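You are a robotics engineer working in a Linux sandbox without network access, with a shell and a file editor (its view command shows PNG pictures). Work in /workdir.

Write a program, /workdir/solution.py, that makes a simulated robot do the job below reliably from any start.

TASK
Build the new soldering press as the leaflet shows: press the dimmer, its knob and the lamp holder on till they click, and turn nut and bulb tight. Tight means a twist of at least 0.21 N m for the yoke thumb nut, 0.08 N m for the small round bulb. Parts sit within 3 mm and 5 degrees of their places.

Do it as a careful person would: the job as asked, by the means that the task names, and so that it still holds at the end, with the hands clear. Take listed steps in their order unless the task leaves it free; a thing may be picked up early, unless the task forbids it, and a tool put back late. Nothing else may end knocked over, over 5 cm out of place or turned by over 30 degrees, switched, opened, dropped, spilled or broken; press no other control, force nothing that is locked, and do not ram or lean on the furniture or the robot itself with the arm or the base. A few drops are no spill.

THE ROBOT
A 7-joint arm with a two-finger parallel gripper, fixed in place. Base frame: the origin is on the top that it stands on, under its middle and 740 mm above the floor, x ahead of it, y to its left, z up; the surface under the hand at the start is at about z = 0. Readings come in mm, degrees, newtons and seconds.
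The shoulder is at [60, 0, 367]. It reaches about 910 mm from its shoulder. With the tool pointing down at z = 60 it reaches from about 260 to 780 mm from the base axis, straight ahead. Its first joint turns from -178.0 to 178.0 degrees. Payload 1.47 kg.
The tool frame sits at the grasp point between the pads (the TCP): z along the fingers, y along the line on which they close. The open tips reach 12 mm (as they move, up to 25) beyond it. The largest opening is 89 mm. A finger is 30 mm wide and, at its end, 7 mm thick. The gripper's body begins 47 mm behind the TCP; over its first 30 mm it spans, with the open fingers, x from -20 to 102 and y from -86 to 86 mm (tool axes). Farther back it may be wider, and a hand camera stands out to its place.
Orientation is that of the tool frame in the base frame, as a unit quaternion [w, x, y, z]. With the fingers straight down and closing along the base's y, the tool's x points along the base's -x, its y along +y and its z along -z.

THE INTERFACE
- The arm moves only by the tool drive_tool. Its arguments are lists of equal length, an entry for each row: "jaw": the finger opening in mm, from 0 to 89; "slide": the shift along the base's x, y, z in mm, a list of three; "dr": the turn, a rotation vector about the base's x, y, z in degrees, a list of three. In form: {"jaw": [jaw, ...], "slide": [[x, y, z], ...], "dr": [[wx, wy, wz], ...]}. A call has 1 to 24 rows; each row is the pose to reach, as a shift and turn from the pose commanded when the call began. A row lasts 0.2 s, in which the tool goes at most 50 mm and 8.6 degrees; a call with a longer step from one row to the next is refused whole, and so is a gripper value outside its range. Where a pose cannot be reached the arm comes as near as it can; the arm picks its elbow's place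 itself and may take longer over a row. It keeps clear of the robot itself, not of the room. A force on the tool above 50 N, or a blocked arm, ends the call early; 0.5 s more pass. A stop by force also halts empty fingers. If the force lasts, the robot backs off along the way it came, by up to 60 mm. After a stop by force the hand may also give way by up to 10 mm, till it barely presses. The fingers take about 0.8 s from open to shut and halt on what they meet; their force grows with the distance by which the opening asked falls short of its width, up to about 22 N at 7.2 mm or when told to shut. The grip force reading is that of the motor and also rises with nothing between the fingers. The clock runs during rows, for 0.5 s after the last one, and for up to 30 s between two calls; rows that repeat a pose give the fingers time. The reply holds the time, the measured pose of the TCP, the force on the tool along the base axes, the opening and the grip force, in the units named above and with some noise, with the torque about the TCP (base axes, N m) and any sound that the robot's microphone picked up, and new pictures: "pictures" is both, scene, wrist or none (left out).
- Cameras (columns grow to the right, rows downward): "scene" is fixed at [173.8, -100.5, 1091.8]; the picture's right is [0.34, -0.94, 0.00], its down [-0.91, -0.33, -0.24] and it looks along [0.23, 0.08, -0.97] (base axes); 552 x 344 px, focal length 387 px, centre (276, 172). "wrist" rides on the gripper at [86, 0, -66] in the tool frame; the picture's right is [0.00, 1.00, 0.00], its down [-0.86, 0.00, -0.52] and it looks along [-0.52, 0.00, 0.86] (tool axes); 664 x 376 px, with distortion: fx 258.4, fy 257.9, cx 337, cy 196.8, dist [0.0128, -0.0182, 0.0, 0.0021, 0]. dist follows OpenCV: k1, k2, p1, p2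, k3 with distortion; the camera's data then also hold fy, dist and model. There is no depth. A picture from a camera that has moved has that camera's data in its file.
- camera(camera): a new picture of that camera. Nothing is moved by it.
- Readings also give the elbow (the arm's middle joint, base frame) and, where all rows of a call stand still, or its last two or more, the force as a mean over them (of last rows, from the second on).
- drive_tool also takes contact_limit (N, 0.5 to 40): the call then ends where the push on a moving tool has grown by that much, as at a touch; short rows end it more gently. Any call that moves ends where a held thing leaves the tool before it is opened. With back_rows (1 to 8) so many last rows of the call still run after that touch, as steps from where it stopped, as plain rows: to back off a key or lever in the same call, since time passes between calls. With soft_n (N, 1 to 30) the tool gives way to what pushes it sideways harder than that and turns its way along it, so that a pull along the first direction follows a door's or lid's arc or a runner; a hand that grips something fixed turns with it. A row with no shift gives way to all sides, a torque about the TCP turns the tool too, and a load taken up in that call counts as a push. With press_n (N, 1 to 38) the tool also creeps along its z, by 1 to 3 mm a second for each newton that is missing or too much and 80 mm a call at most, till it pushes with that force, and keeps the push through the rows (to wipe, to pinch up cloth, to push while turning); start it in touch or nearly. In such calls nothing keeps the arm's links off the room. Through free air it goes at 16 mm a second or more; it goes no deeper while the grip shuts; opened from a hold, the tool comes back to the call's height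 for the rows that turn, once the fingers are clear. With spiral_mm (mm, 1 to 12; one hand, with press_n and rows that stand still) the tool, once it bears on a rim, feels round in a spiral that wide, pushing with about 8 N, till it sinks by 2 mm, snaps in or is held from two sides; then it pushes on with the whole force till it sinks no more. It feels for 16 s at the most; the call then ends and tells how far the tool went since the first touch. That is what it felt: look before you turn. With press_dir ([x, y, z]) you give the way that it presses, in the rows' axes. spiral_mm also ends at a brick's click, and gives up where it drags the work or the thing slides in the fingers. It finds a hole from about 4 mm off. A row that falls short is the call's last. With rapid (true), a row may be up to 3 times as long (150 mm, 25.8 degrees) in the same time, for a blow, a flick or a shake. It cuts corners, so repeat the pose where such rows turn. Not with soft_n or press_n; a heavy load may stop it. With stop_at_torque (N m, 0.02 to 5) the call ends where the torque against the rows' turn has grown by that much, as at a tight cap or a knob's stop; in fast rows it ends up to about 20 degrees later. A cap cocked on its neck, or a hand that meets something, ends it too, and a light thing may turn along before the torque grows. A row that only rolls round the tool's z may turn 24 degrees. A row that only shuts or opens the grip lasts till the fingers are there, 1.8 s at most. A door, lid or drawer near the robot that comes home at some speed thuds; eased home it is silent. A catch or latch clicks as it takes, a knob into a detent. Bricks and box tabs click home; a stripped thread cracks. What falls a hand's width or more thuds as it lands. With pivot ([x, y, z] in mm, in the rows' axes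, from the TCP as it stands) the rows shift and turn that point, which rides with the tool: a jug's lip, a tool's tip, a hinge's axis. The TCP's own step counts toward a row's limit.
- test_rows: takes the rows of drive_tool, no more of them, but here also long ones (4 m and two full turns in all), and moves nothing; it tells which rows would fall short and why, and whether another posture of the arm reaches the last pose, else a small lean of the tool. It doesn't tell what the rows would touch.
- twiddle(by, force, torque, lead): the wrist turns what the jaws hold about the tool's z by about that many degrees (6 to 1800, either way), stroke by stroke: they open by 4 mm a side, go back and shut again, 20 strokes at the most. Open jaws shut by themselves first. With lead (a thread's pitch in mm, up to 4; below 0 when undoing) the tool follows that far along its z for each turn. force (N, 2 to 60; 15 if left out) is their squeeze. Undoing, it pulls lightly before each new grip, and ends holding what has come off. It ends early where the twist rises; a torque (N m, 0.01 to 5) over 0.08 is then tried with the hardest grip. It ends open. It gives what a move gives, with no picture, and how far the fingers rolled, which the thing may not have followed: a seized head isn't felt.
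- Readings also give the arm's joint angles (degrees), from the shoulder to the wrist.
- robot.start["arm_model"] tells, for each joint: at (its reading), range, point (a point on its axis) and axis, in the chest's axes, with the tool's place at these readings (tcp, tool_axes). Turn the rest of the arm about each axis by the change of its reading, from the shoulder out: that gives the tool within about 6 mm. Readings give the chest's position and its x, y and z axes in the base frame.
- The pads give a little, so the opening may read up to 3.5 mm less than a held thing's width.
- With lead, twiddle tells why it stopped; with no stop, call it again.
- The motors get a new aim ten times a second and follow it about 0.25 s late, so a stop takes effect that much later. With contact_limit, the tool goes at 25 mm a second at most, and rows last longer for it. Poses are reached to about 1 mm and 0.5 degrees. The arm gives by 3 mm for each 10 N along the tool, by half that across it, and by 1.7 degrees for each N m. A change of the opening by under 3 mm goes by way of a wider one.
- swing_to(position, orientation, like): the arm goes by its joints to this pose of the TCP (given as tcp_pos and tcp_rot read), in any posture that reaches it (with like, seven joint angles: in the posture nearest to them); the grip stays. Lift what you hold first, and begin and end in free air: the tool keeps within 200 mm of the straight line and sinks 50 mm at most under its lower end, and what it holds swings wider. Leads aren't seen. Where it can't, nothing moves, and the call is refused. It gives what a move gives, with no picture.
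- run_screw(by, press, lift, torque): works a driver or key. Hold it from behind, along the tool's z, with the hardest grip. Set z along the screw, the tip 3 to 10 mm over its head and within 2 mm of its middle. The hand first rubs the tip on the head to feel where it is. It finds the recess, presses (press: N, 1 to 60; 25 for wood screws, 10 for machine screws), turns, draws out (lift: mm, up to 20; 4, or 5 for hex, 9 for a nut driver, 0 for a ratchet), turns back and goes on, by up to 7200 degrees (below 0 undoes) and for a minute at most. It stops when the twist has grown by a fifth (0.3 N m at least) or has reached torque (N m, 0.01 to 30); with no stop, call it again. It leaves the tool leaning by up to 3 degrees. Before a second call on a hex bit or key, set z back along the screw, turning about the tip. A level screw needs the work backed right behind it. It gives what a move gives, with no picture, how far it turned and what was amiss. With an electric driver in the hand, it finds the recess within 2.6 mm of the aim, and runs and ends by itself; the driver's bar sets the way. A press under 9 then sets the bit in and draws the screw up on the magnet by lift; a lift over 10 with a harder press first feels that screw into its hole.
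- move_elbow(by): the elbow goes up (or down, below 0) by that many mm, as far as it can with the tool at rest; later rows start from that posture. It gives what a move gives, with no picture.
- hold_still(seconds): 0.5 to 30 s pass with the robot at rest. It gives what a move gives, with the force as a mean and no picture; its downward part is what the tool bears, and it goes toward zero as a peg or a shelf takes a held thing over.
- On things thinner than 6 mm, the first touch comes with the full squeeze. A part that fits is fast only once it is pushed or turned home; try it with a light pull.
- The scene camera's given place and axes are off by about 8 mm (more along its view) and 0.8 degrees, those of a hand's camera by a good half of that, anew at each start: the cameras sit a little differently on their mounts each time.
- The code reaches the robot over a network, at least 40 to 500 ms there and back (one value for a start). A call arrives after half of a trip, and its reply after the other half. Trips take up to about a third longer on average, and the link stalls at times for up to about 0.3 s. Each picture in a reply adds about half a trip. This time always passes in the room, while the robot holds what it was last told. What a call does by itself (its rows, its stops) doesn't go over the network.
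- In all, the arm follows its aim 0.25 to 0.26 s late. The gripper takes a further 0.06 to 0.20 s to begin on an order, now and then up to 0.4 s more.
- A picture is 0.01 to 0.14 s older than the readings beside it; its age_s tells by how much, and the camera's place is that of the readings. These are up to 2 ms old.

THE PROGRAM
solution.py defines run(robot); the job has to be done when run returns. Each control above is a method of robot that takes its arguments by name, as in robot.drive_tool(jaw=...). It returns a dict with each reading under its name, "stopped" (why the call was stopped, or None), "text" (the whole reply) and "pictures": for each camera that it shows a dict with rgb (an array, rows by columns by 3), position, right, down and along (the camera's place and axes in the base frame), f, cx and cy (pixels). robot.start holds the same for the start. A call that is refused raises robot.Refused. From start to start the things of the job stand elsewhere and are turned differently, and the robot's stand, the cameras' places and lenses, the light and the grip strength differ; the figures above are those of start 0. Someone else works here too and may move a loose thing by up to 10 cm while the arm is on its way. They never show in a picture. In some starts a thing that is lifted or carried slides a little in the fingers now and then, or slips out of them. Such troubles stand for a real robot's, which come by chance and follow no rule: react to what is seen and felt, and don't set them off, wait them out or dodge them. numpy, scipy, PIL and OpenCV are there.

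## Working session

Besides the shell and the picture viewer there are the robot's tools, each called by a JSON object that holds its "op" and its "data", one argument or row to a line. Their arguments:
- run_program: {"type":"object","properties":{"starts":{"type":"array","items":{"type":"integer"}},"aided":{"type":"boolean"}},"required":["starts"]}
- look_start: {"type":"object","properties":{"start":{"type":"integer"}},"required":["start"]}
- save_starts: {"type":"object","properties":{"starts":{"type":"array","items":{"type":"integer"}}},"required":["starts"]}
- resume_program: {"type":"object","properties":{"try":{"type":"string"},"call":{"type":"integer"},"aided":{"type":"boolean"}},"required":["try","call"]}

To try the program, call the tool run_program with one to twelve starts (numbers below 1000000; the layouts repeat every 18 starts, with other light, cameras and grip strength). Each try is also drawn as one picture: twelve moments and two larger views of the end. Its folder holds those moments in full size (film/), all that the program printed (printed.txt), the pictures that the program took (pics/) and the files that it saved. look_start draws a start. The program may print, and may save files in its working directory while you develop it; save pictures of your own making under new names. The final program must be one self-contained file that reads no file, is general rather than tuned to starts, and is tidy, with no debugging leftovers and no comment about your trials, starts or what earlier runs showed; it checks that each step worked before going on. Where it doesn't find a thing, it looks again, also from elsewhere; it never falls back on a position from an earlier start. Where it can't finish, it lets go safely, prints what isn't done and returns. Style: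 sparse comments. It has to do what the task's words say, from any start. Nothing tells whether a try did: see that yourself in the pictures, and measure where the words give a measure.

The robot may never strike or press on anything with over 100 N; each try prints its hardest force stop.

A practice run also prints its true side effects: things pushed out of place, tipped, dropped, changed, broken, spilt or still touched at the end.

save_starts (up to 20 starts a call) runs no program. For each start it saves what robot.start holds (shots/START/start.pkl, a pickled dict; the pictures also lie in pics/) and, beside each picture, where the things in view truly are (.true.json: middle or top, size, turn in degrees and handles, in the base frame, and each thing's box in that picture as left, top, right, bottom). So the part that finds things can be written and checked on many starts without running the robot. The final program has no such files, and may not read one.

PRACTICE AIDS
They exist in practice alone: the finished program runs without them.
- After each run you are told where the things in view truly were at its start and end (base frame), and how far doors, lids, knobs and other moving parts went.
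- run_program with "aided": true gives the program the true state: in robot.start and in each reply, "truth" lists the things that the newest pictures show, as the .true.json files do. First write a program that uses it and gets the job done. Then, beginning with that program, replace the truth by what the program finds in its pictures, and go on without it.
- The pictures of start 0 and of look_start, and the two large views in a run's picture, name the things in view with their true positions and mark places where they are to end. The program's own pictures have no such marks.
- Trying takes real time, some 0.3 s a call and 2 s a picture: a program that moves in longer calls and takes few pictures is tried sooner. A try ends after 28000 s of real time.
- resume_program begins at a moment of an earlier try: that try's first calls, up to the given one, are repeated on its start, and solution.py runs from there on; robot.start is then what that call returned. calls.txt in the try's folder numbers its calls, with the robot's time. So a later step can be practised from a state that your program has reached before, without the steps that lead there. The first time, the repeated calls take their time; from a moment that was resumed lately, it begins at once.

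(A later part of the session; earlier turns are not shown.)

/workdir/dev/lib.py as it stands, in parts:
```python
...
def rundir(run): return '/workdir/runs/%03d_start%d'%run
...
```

```bash
cd /workdir; cat src/40_kinematics.py | sed -n 1,150p; cat dev/lib.py dev/wrap.py dev/inject.py dev/sub.py dev/show.sh dev/sum.sh
```

```text
# ---------------------------------------------------------------- the arm's shape

SHOULDER = np.array([60.0, 0, 367])
LINKS = {2: (52.5, 0, 293), 3: (-77.5, 0, 342.5), 5: (-76, 0, 246.8)}
JOINT_LOW = np.array([-170, -110, -170, 32, -170, -88, -168.0])
JOINT_HIGH = np.array([170, 112, 170, 176, 170, 170, 168.0])
ROBOT = [block((-140, 140), (-132, 220), (66, 102)), post(115, (0, 70)), post(70, (100, 430), 60, 0),
         post(45, (100, 1400), -102, 170)]
CAMERA = frame(Y, unit([-0.856, 0, -0.517]), unit([-0.517, 0, 0.856]), (86.4, 0, -66.2))


def chain(q):
    """Joint frames, joint places and tool poses for rows of joint angles."""
    q = np.radians(np.atleast_2d(q))
    n = len(q)
    R, p = np.tile(np.eye(3), (n, 1, 1)), np.tile(SHOULDER, (n, 1))
    frames, places = [], []
    for i in range(7):
        a, b = (2, 0) if i % 2 else (0, 1)
        c, s = np.cos(q[:, i, None]), np.sin(q[:, i, None])
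        R, old = R.copy(), R
        R[:, :, a] = c * old[:, :, a] + s * old[:, :, b]
        R[:, :, b] = c * old[:, :, b] - s * old[:, :, a]
        frames.append(R)
        places.append(p)
        if i in LINKS:
            p = p + R @ np.array(LINKS[i], float)
    tool = np.tile(np.eye(4), (n, 1, 1))
    tool[:, :3, :3], tool[:, :3, 3] = R * [-1, -1, 1], p
    return frames, places, tool


def first_guess(T):
    z = T[:, :3, 2]
    w = T[:, :3, 3] - 246.8 * z - SHOULDER
    out = unit(w * [1, 1, 0])
    side = np.cross(Z, out)
    x6 = unit(np.cross(side, z))
    w = w + 76 * x6
    a, b = 297.7, 351.2
    d = np.clip(np.linalg.norm(w, axis=1), 100, 640)
    bend = np.arccos((d * d - a * a - b * b) / (2 * a * b))
    lean = np.arctan2((w * out).sum(1), w[:, 2]) - np.arctan2(b * np.sin(bend), a + b * np.cos(bend))
    q = np.zeros((len(T), 7))
    q[:, 0] = np.degrees(np.arctan2(out[:, 1], out[:, 0]))
    q[:, 1] = np.degrees(lean) - 10.2
    q[:, 3] = np.degrees(bend) + 22.9
    q[:, 5] = np.degrees(np.arctan2((z * out).sum(1), z[:, 2])) % 360 - q[:, 1] - q[:, 3]
    x7 = -T[:, :3, 0]
    q[:, 6] = np.degrees(np.arctan2((x7 * np.cross(z, x6)).sum(1), (x7 * x6).sum(1)))
    return q


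def solve(T, seed=None, rounds=16):
    """Joint angles with the elbow up for each pose, and how much room is left to the joints' limits."""
    T = np.asarray(T).reshape(-1, 4, 4)
    q = first_guess(T) if seed is None else np.broadcast_to(seed, (len(T), 7)).copy()
    for k in range(rounds + 1):
        frames, places, tool = chain(q)
        e = np.hstack([(T[:, :3, 3] - tool[:, :3, 3]) / 300,
                       0.5 * np.cross(tool[:, :3, :3], T[:, :3, :3], axis=1).sum(2)])
        if k == rounds:
            break
        axes = np.stack([R[:, :, 1 if i % 2 else 2] for i, R in enumerate(frames)], 1)
        arms = tool[:, None, :3, 3] - np.stack(places, 1)
        J = np.concatenate([np.cross(axes, arms) / 300, axes], 2)
        pull = -np.radians(q) * [0, 0, 0.4, 0, 0.12, 0, 0] * (k < rounds - 4)
        rest = e - np.einsum('nij,ni->nj', J, pull)
        step = pull + (J @ np.linalg.solve(J.transpose(0, 2, 1) @ J + 4e-4 * np.eye(6), rest[..., None]))[..., 0]
        q = q + np.degrees(step) / np.maximum(1, np.abs(step).max(1, keepdims=True) / 0.4)
    room = np.minimum(q - JOINT_LOW, JOINT_HIGH - q).min(1)
    facing = (tool[:, :3, :3] * T[:, :3, :3]).sum((1, 2)) > 2.9
    return q, np.where((np.abs(e).max(1) < 0.004) & facing, room, -99.0)


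def tip_reach(opening):
    return np.interp(opening, [0, 10, 20, 35, 50, 70, 89], [24.8, 25.3, 25.3, 24.7, 22.9, 18.8, 12.4])


def balls(xs, ys, zs, r):
    return [(x, y, z, r) for x in xs for y in ys for z in zs]


def hand_balls(opening):
    """Spheres that fill the fingers and the hand, in tool axes."""
    y, z = opening / 2, tip_reach(opening)
    finger = (balls((-12, -6, 0, 6, 12), [y + 3.5], (z - 3.2, z - 9, z - 15), 3.7)
              + balls((-15, 15), (y + 1, y + 6), [z - 0.5], 0.5)
              + balls((-10, 0, 10), [y + 6.5], (z - 22, z - 30, z - 38), 7)
              + balls((-7, 7), [y + 13], [z - 50], 11)
              + balls((-4, 4), [y + 21], [z - 67], 13)
              + balls([0], [np.interp(opening, [0, 89], [43, 74])], [np.interp(opening, [0, 89], [-58, -80])], 14))
    finger = np.array(finger)
    body = (balls((-10, 10), (-36, -18, 0, 18, 36), [-61], 15)
            + balls([0], (-24, 0, 24), [-84], 28) + balls([0], (-18, 18), [-115], 34)
            + balls([0], [0], (-150, -180), 46) + balls([0], (-42, 42), [-172], 14)
            + balls([-44], (-8, 8), (-95, -112, -130), 15)
            + [(90, 0, -78, 23), (66, 0, -104, 11), (48, 0, -118, 12)])
    return np.vstack([finger, finger * [1, -1, 1, 1], body])


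def arm_balls(q):
    """Spheres along the forearm and the wrist, for rows of joint angles."""
    frames, places, _ = chain(q)
    spots = [(3, (0, 0, 0), 62), (3, (-60, 0, 50), 56), (3, (-77, 0, 110), 52), (3, (-77, 0, 160), 52),
             (4, (0, 0, -130), 58), (4, (0, 0, -70), 66), (4, (0, 45, 0), 46), (4, (0, -45, 0), 46),
             (5, (0, 0, 0), 50), (5, (-76, 0, 0), 50), (5, (-76, 0, 45), 46), (5, (-38, 0, 20), 48)]
    return np.stack([np.column_stack([places[j] + frames[j] @ np.array(p, float), np.full(len(places[j]), r)])
                     for j, p, r in spots], 1)


def placed(T, spheres):
    """The spheres as seen from outside, for each of the poses."""
    T = np.asarray(T).reshape(-1, 4, 4)
    centres = spheres[:, :3] @ T[:, :3, :3].transpose(0, 2, 1) + T[:, None, :3, 3]
    return np.concatenate([centres, np.broadcast_to(spheres[:, 3:], centres.shape[:2] + (1,))], 2)


def clearance(spheres, blocks):
    """Least distance of each set of spheres from the blocks: (pose, half sizes, round or not)."""
    best = np.full(len(spheres), 60.0)
    if not len(spheres):
        return best
    flat = spheres.reshape(-1, 4).astype(np.float32)
    owner = np.repeat(np.arange(len(spheres)), spheres.shape[1])
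    low, high = (flat[:, :3] - flat[:, 3:] - 25).T.copy(), (flat[:, :3] + flat[:, 3:] + 25).T.copy()
    for T, half, is_round in blocks:
        span = np.abs(T[:3, :3]) @ half
        a, b = T[:3, 3] - span, T[:3, 3] + span
        near = np.flatnonzero((low[2] < b[2]) & (low[0] < b[0]) & (high[0] > a[0])
                              & (low[1] < b[1]) & (high[1] > a[1]))
        if not len(near):
            continue
        d = np.abs((flat[near, :3] - T[:3, 3]) @ T[:3, :3])
        d = np.column_stack([np.hypot(d[:, 0], d[:, 1]), d[:, 2]]) - half[1:] if is_round else d - half
        dist = np.linalg.norm(np.maximum(d, 0), axis=1) + np.minimum(d.max(1), 0) - flat[near, 3]
        np.minimum.at(best, owner[near], dist)
    return best


def camera_pose(target, direction, distance, roll=0.0):
    """Tool pose whose camera sees the target in the middle; at roll 0 the picture's top is away from the robot."""
    along = unit(direction)
    out = unit((np.asarray(target) - SHOULDER) * [1, 1, 0])
    right = unit(np.cross(along, apply(turn(Z, roll), out)))
    return frame(right, np.cross(along, right), along, target - distance * along) @ inv(CAMERA)


import sys,glob,pickle,time,json,os
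for _f in sorted(glob.glob('/workdir/src/*.py')): exec(compile(open(_f).read(),_f,'exec'))
np.set_printoptions(precision=2,suppress=True,linewidth=170)
def rundir(run): return '/workdir/runs/%03d_start%d'%run
def load_log(run):
    log=pickle.load(open(rundir(run)+'/log.pkl','rb'))
    for n,kw,r in log:
        if isinstance(r,dict):
            for p in (r.get('pictures') or {}).values(): p['rgb']=cv2.imdecode(p['rgb'],-1)
    return log
def log_views(log,mount):
    out=[]; last=None
    for i,(n,kw,r) in enumerate(log):
        if not isinstance(r,dict): continue
        if 'tcp_pos' in r: last=r
        if 'wrist' in (r.get('pictures') or {}):
            v=View(r['pictures']['wrist'],mount,tool_pose(last),last['opening']); v.call=i; out.append(v)
    return out
def gam(im,g=.7): return (255*(im/255.)**g).astype(np.uint8)
def draw(view,items,size=400,screens=(),span=None,text=None,centre=None):
    P=[view.visible(s,T,screens)[0] for s,T in items]; U=view.project(np.vstack(P))
    if not len(U) and centre is None: return np.zeros((size,size,3),np.uint8)
    c=(U.max(0)+U.min(0))/2 if centre is None else view.project(centre); k=size/(span or ((U.max(0)-U.min(0)).max()+16))
    M=np.array([[k,0,size/2-k*c[0]],[0,k,size/2-k*c[1]]])
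    im=cv2.warpAffine(gam(view.rgb),M,(size,size),flags=cv2.INTER_CUBIC)
    for u in U@M[:,:2].T+M[:,2]: cv2.circle(im,tuple(int(a*8) for a in u),7,(0,255,255),-1,cv2.LINE_AA,3)
    if text: cv2.putText(im,text,(3,14),0,.45,(255,255,0),1)
    return im
def overlay(view,items,text=None,k=1):
    im=cv2.resize(gam(view.rgb),None,fx=k,fy=k,interpolation=cv2.INTER_CUBIC)
    for s,T in items:
        for u in view.project(view.visible(s,T)[0]): cv2.circle(im,tuple(int(((a+.5)*k-.5)*8) for a in u),5,(0,255,255),-1,cv2.LINE_AA,3)
    if text: cv2.putText(im,text,(5,20),0,.7,(255,255,0),2)
    return im
def sheet(ims,name='v/a.png',n=4):
    ims=list(ims)
    while len(ims)%n: ims.append(ims[0]*0)
    cv2.imwrite('/workdir/'+name,np.vstack([np.hstack(ims[k:k+n]) for k in range(0,len(ims),n)])[:,:,::-1])
SURVEYS=[(8,s) for s in range(11)]+[(9,12),(9,14),(9,17)]
def survey(run):
    log=load_log(run); B,mount=pickle.load(open(rundir(run)+'/cal.pkl','rb'))
    lens=Lens(); lens.mount=mount; V=log_views(log,lens)[1:]; truth={}; lens.gain=(YELLOW/np.median(np.vstack([v.colours(base_shape(),B)[0] for v in V]),0)).astype(np.float32)
    for n,kw,r in log:
        if isinstance(r,dict):
            for t in r.get('truth') or []:
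                truth.setdefault((t['name'],round(t['centre'][0]/8),round(t['centre'][1]/8)),t)
    return V,B,list(truth.values())
def mosaic(V,T,xr,yr,z=0,cell=2,grid=100,screens=()):
    g=np.stack(np.broadcast_arrays(np.arange(*xr,cell),np.arange(yr[1],yr[0],-cell)[:,None],float(z)),-1); P=apply(T,g)
    acc=0;W=1e-9
    for v in V:
        u=v.project(P).astype(np.float32); w=cv2.remap(v.open_sight(screens),u,None,1)*np.maximum(unit(v.eye-P)[...,2],0)**30
        acc=acc+v.sample(v.rgb,u)*w[...,None]; W=W+w
    im=gam(acc/W[...,None])
    for x in range(-1000,1001,grid):
        i=int((x-xr[0])/cell); j=int((yr[1]-x)/cell)
        cv2.line(im,(i,0),(i,8),(0,0,255)); cv2.putText(im,str(x),(i-10,20),0,.35,(0,0,255)); cv2.line(im,(0,j),(8,j),(0,0,255)); cv2.putText(im,str(x),(10,j+4),0,.35,(0,0,255))
        for y in range(-1000,1001,grid): cv2.circle(im,(i,int((yr[1]-y)/cell)),1,(0,0,255),-1)
    return im
NAMES={'pegged anvil':'anvil','plug nest':'nest','dimmer unit':'dimmer','heat knob':'knob','yoke thumb nut':'nut','pine carriage':'carriage','top yoke':'yoke','heat guard':'guard','plug-in lamp holder':'holder','small round bulb':'bulb','guide rod':'rod','nylon spacer':'spacer','return spring':'spring','press iron':'iron'}
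def truth_pose(t):
    n=NAMES[t['name']]
    return shift(t['centre'])@turn(Z,t['yaw'])@shift(0,{'carriage':28,'yoke':-23.5}.get(n,0),-t['size'][2]/2)
exec('def fitdims'+open('/workdir/dev/measure.py').read().split('def fitdims')[1])
def side(v,T,w,z0,z1,k=4,step=10):
    P,axis=T[:3,3],T[:3,2]
    d=unit(P+axis*(z0+z1)/2-v.eye); u=unit(np.cross(d,axis))
    g=np.stack(np.meshgrid(np.arange(-w,w,1/k),np.arange(z1,z0,-1/k)),-1); Q=P+g[...,:1]*u+g[...,1:]*axis
    im=gam(v.sample(v.rgb,v.project(Q)),.6)
    for z in range(int(np.ceil(z0/step))*step,int(z1),step):
        y=int((z1-z)*k); cv2.line(im,(0,y),(8,y),(0,255,255),1); cv2.putText(im,str(z),(10,y+4),0,.35,(0,255,255),1)
    for x in range(-20,21,5): cv2.line(im,(int((x+w)*k),0),(int((x+w)*k),12 if x%10==0 else 6),(0,255,255),1)
    return im
def note(*a): pass
def keep(*a,**k): pass
class FakeRobot:
    start=dict(tcp_rot=[0,0,1,0],tcp_pos=[400,0,300],ft_force=[0,0,0])
class Run:
    """A logged run: r.view(call), r.world(call) -> Builder as it was when that picture was taken."""
    def __init__(s,n,start):
        s.log=load_log((n,start)); s.marks=pickle.load(open(rundir((n,start))+'/marks.pkl','rb')); s.start=start
        s.states={m['call']:m['state'] for m in s.marks if m['kind']=='picture'}
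        s.lens=Lens(); last=s.states[max(s.states)]; s.lens.mount,s.lens.gain=last['mount'],last['gain']
        s.views={v.call:v for v in log_views(s.log,s.lens)}
        for v in s.views.values(): s.lens.compare(v.given[:3,3],v.tool)
        s.fix=np.eye(4) if 'drift' in last else s.lens.drift
    def world(s,call):
        st=s.states[min(c for c in s.states if c>=call)] if call<=max(s.states) else s.states[max(s.states)]; b=Builder(FakeRobot); b.lens=s.lens
        b.zones,b.aim,b.jaw,b.done,b.width,b.grasp=(st[k] for k in('zones','aim','jaw','done','width','grasp')); b.held=b.things.get(st['held'])
        for n,(p,T) in st['things'].items(): b.things[n].parent,b.things[n].local=b.things.get(p),(T if p or T is None else s.fix@T)
        b.reading=[r for n,k,r in s.log[:call+1] if isinstance(r,dict) and 'tcp_pos' in r][-1]
        return b
    def truth(s,call,name):
        return [t for t in s.log[call][2].get('truth') or [] if NAMES.get(t['name'])==name.split()[-1]]
    def calls(s,a,b):
        for i in range(a,b):
            n,kw,r=s.log[i]
            k={x:(y if x not in('slide','dr','jaw') else np.round(y[-1],1)) for x,y in kw.items()}
            if not isinstance(r,dict): print(i,n,k,r); continue
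            if 'tcp_pos' not in r: print(i,n); continue
            print(i,n,len(kw.get('jaw',[])),*['%s=%s'%x for x in k.items() if x[0] not in('position','orientation','like')],'->',r['t'],r['tcp_pos'],r.get('mean force') or r['ft_force'],r['opening'],r.get('heard',''),(r['stopped'] or '')[:40])


# ---- dev logging
import pickle as _pickle, time as _time, traceback as _tb, os as _os
np.set_printoptions(precision=1, suppress=True, linewidth=250)
_L = None
_marks = []
RESUME = None
def note(*a):
    def f(x):
        if isinstance(x, (float, np.floating)): return '%.1f' % x
        if isinstance(x, tuple): return '(' + ' '.join(f(y) for y in x) + ')'
        if isinstance(x, np.ndarray): return '[' + ' '.join('%.1f' % y for y in x.ravel()) + ']'
        return str(x)
    print('%d/%.0fs' % (len(_L.log) - 1, _L.t), *[f(x) for x in a])
def keep(kind, **kw):
    _marks.append(dict(kind=kind, call=len(_L.log) - 1, **kw))
def _state(b):
    return dict(pairs=list(b.lens.pairs[:40]), drift=b.lens.drift, mount=b.lens.mount, gain=b.lens.gain, zones=b.zones, aim=b.aim, jaw=b.jaw, done=set(b.done), width=b.width, snaps=b.snaps, pops=b.pops, lost={n: p.lost_at for n, p in b.parts.items()},
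                held=b.held and b.held.name, grasp=b.grasp,
                things={n: (t.parent and t.parent.name, t.local) for n, t in b.things.items()})
class _Guard(BaseException): pass
STEP_LIMIT, RUN_LIMIT = 900, 3300
_t0 = [None, None]
def checkpoint(b, name):
    if _t0[1] != name: _t0[:] = _L.t, name
    note('=====', name); keep('state', name=name, state=_state(b)); _dump()
def _dump():
    _pickle.dump(_marks, open('marks.pkl', 'wb'))
def restore(b):
    global _B
    _B = b
    if RESUME is None: return False
    s = _pickle.loads(RESUME)
    b.lens.mount, b.lens.gain, b.zones, b.aim, b.jaw, b.done, b.width, b.grasp = (s[k] for k in ('mount', 'gain', 'zones', 'aim', 'jaw', 'done', 'width', 'grasp'))
    b.lens.pairs, b.lens.drift = s['pairs'], s['drift']
    b.held = b.things.get(s['held']); b.done = set(b.done); b.snaps, b.pops = s['snaps'], s['pops']
    for n, p in s.get('lost', {}).items(): b.parts[n].lost_at = p
    for n, (p, T) in s['things'].items(): b.things[n].parent, b.things[n].local = b.things.get(p), T
    return True
class _Logger:
    def __init__(s, robot):
        s._r = robot; s.Refused = robot.Refused; s.start = robot.start; s.log = [('start', {}, s._slim(robot.start))]; s.t = s.t0 = robot.start.get('t', 0)
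    def _slim(s, r):
        r = dict(r)
        if r.get('pictures'):
            r['pictures'] = {k: dict(p, rgb=cv2.imencode('.png', p['rgb'])[1]) for k, p in r['pictures'].items()}
        return r
    def __getattr__(s, name):
        def f(**kw):
            if _t0[0] is not None and (s.t - _t0[0] > STEP_LIMIT or s.t - s.t0 > RUN_LIMIT): raise _Guard('TIME GUARD')
            try: r = getattr(s._r, name)(**kw)
            except s.Refused as e:
                s.log.append((name, kw, str(e))); raise
            s.t = r.get('t', s.t)
            s.log.append((name, kw, s._slim(r)))
            if r.get('heard'): note('HEARD', r['heard'], 'in', name)
            if r.get('stopped') and 'changed by as much' not in r['stopped']: note('STOP', r['stopped'][:90])
            if name == 'camera': keep('picture', state=_state(_B))
            return r
        return f
_run = run
def run(robot):
    global _L
    L = _L = _Logger(robot); t = _time.time(); c = _time.process_time()
    import sys, io
    out, sys.stdout = sys.stdout, open('notes.txt', 'w', buffering=1)
    try: _run(L)
    except (Exception, _Guard): print(_tb.format_exc())
    finally:
        sys.stdout.close(); sys.stdout = out
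        _dump(); _pickle.dump(L.log, open('log.pkl', 'wb')); print('wall %.0f cpu %.0f calls %d' % (_time.time() - t, _time.process_time() - c, len(L.log)))
        print(open('notes.txt').read()[-100:])
import os as _o
_rng = np.random.default_rng(int.from_bytes(_o.urandom(4), 'little'))
DROP_P = globals().get('DROP_P', {})
_seen = set()
_take = Builder.take
def _take2(self, part, views, hold):
    _take(self, part, views, hold)
    if part.name not in _seen:
        _seen.add(part.name)
        if _rng.random() < DROP_P.get(part.name.split()[-1], 0.25):
            step = STEPS[part.name]
            try:
                cost, where = self.rate_seat(step, Grasps([self.grasp], [self.width], [0]))
                if not np.isfinite(cost[0]): raise Trouble()
                spin = inv(self.seat(step)) @ where[0]; spin[2, 3] = step.rims[0]
                goal = shift(HOVER * Z) @ self.seat(step) @ spin @ self.grasp
                up, across, q_mid, down = self.route(goal, solve(goal)[0][0], self.obstacles(), self.hand())
                if _rng.random() < 0.6:
                    k = _rng.integers(1, len(up) + 1); self.rows(spaced(up[:k] + [up[k - 1]], 35))
                else:
                    self.rows(spaced(up + [up[-1]], 35)); k = _rng.integers(0, len(across) - 1)
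                    if k: self.swing(across[k], q_mid[k])
            except Dropped: raise
            except Trouble: self.raise_by(_rng.uniform(0, 80))
            note('drag INJECTED DROP', part.name, (self.tool @ inv(self.grasp))[:3, 3], 'in base', apply(inv(self.base.pose), (self.tool @ inv(self.grasp))[:3, 3]))
            self.rows([self.aim] * 6, self.width + 10)
            self.set_jaw(0)
Builder.take = _take2
def sub(path, *pairs):
    path='/workdir/'+path; s=open(path).read()
    for a,b in pairs:
        assert s.count(a)==1,(path,a,s.count(a))
        s=s.replace(a,b)
    open(path,'w').write(s)
def cut(path,a,b,new):
    path='/workdir/'+path; s=open(path).read(); i=s.index(a); j=s.index(b,i) if b else len(s)
    open(path,'w').write(s[:i]+new+s[j:])
#!/bin/bash
# show.sh RUN START [grep -v pattern]
sed -E "s/[\"']stopped in row [0-9]*: the force on the tool changed[^]]*/TOUCH/; s/'mean force: [^']*',? ?//; s/stopped in row [0-9]*: //; s/; the commanded pose is now the measured one//; s/the tool went since the first touch/went/; s/np.float64//g" runs/$(printf %03d $1)_start$2/notes.txt | grep -v "${3:-XXXX}" | cut -c1-${4:-190}
#!/bin/bash
# sum.sh RUN : troubles, pops, thuds, step times
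for d in runs/$(printf %03d $1)_start*; do echo "--- $d"; python3 - $d/notes.txt <<'P'
import sys,re
L=open(sys.argv[1]).read().splitlines(); out=[]; cur=None; pecks=0; t0=0; pops=0; ev=[]
def flush(t):
    if cur: out.append('%s %ds%s%s'%(cur,t-t0,' p%d'%pecks if pecks>4 else '',' POP%d'%pops if pops else ''))
t=0
for l in L:
    m=re.match(r'(\d+)/(\d+)s (.*)',l)
    if not m: ev.append('   [%d] '%t+l[:150]); continue
    t=int(m[2]); s=m[3]
    if s.startswith('====='): flush(t); cur=s[6:]; t0=t; pecks=pops=0
    elif s.startswith('  at'): pecks+=1
    elif s.startswith('HEARD'):
        pops+=s.count('pop')
        if re.search('thud|crack|click',s): ev.append('   '+cur+' '+l[:120])
    elif s.startswith('STOP') and 'twist at' not in s: ev.append('   '+str(cur)+' '+l[:120])
    elif s.startswith(('ends','drag')): ev.append('   '+l[:120])
flush(t); print(', '.join(out)); print('\n'.join(ev))
P
done
```

```bash
cd /workdir; ls runs | tail -20; grep -n "anvil" runs/033_start34/notes.txt | head -30
```

```text
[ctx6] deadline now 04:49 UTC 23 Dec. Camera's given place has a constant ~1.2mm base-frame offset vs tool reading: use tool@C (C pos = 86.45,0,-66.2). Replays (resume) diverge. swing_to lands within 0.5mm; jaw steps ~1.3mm
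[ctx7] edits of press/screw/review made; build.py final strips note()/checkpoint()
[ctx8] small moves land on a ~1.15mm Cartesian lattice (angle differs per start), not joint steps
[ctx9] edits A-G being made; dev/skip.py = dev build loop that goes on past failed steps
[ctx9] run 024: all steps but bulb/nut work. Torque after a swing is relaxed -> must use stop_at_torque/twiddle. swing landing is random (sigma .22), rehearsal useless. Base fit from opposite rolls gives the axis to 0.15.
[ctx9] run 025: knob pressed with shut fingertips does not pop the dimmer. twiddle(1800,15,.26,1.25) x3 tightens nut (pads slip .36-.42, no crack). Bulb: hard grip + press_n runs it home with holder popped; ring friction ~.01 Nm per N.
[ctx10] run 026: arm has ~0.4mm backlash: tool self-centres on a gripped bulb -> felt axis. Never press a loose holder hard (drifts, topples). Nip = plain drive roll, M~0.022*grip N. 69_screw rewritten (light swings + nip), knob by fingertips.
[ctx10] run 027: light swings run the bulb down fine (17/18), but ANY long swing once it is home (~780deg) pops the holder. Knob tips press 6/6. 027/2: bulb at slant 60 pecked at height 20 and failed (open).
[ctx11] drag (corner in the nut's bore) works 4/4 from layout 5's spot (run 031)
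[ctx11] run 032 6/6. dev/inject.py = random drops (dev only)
030_start21
030_start25
030_start28
030_start31
031_start23
031_start41
031_start5
031_start59
032_start19
032_start22
032_start24
032_start26
032_start27
032_start77
033_start29
033_start30
033_start32
033_start33
033_start34
033_start35
1:23/36s found anvil 0.98 [371.7 -72.2 0.2] [10.0]
11:23/36s found anvil 0.98 [371.7 -72.2 0.2] [10.0]
21:34/68s ===== anvil
22:41/76s close anvil 2 score 0.10 support 0.10 n 333 (3.5 8.0) [1.0 1.2]
23:50/85s found anvil 0.83 [374.9 26.3 -1.1] [10.0]
24:56/92s close anvil 2 score 0.99 support 0.62 n 305 (0.4 1.6) [1.0 -1.2]
25:56/92s plan anvil slant 0 hold 0.7 take 0.4 ahead 0.3  [0.0 0.0 41.1]
26:60/97s before anvil score 0.86 support 0.66 n 165 (0.9 1.4) (0.8 1.3)
28:65/103s held anvil 0.51 [-0.4 0.1 -0.0]
29:67/105s drag INJECTED DROP anvil [374.5 26.3 18.2] in base [80.9 -296.7 18.2]
30:anvil: the anvil slipped out of the fingers
32:80/122s ===== anvil
33:89/131s found anvil 0.83 [377.2 10.7 13.9] [0.3]
34:95/139s close anvil 2 score 0.92 support 0.55 n 280 (1.3 3.8) [-0.0 14.8]
35:95/139s plan anvil slant 40 hold 1.1 take 3.0 ahead 2.3  [0.0 19.3 38.1]
36:101/149s before anvil score 1.04 support 0.61 n 134 (1.8 0.9) (0.4 0.4)
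38:105/154s held anvil 0.35 [-0.3 -0.1 -0.1]
40:111/165s in hand anvil n 82 0.26 [0.2 -0.0 0.2] -0.1 0.26 [0.2 -0.0 0.2] -0.1 0.39 [0.9 0.1 1.0] 12.4 TURNED
41:111/165s held anvil 0.39 [0.9 0.1 1.0]
43:113/167s in hand anvil n 70 0.32 [0.3 0.1 0.2] -0.0 0.46 [-1.6 0.1 -1.4] 0.0 0.44 [-1.6 0.1 -1.4] 0.4 
44:113/167s held anvil 0.46 [-1.6 0.1 -1.4]
55:143/204s seated? anvil score 0.86 support 0.40 n 234 [0.1 0.7 0.2] tilt 1.1
65:178/259s seated? anvil score 0.84 support 0.41 n 445 [0.4 -0.1 -1.1] tilt 0.5
76:211/304s refit anvil 0.28 n 81 [-0.0 0.0 -0.1] [-0.0 0.1 0.8]
```

```bash
cd /workdir; cp -r src /tmp/src_ctx11
for d in runs/030* runs/032* runs/033*; do echo -n "$d: "; grep -E "^[0-9]+/[0-9]+s close" $d/notes.txt | awk '{ if ($0 ~ /score 0\.[0-4]/) print $1,$3,$4 }' | tr '\n' ';'; echo; done
cat > dev/t30.py <<'E'
exec(open('/workdir/dev/lib.py').read())
import re
def closeups(n,s):
    for l in open(rundir((n,s))+'/notes.txt'):
        m=re.match(r'(\d+)/\d+s close (.*?) (\d) score (\S+) support (\S+)',l)
        if m: yield int(m[1]),m[2],int(m[3]),float(m[4]),float(m[5])
E
```

```text
runs/030_start18: 
runs/030_start20: 
runs/030_start21: 
runs/030_start25: 
runs/030_start28: 
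runs/030_start31: 
runs/032_start19: 
runs/032_start22: 
runs/032_start24: 
runs/032_start26: 
runs/032_start27: 
runs/032_start77: 45/88s anvil 2;713/1087s nut 2;
runs/033_start29: 111/178s anvil 2;344/507s holder 2;878/1284s right rod;1066/1612s right rod;1201/1838s right rod;
runs/033_start30: 161/250s knob 2;911/1382s nut 2;
runs/033_start32: 
runs/033_start33: 333/485s holder 2;705/985s left rod;
runs/033_start34: 41/76s anvil 2;378/549s knob 2;411/596s knob 2;448/652s knob 2;484/707s knob 2;561/822s knob 2;599/879s knob 2;633/927s knob 2;670/977s knob 2;745/1086s knob 2;784/1147s knob 2;820/1200s knob 2;859/1255s knob 2;
runs/033_start35: 335/481s holder 2;
```

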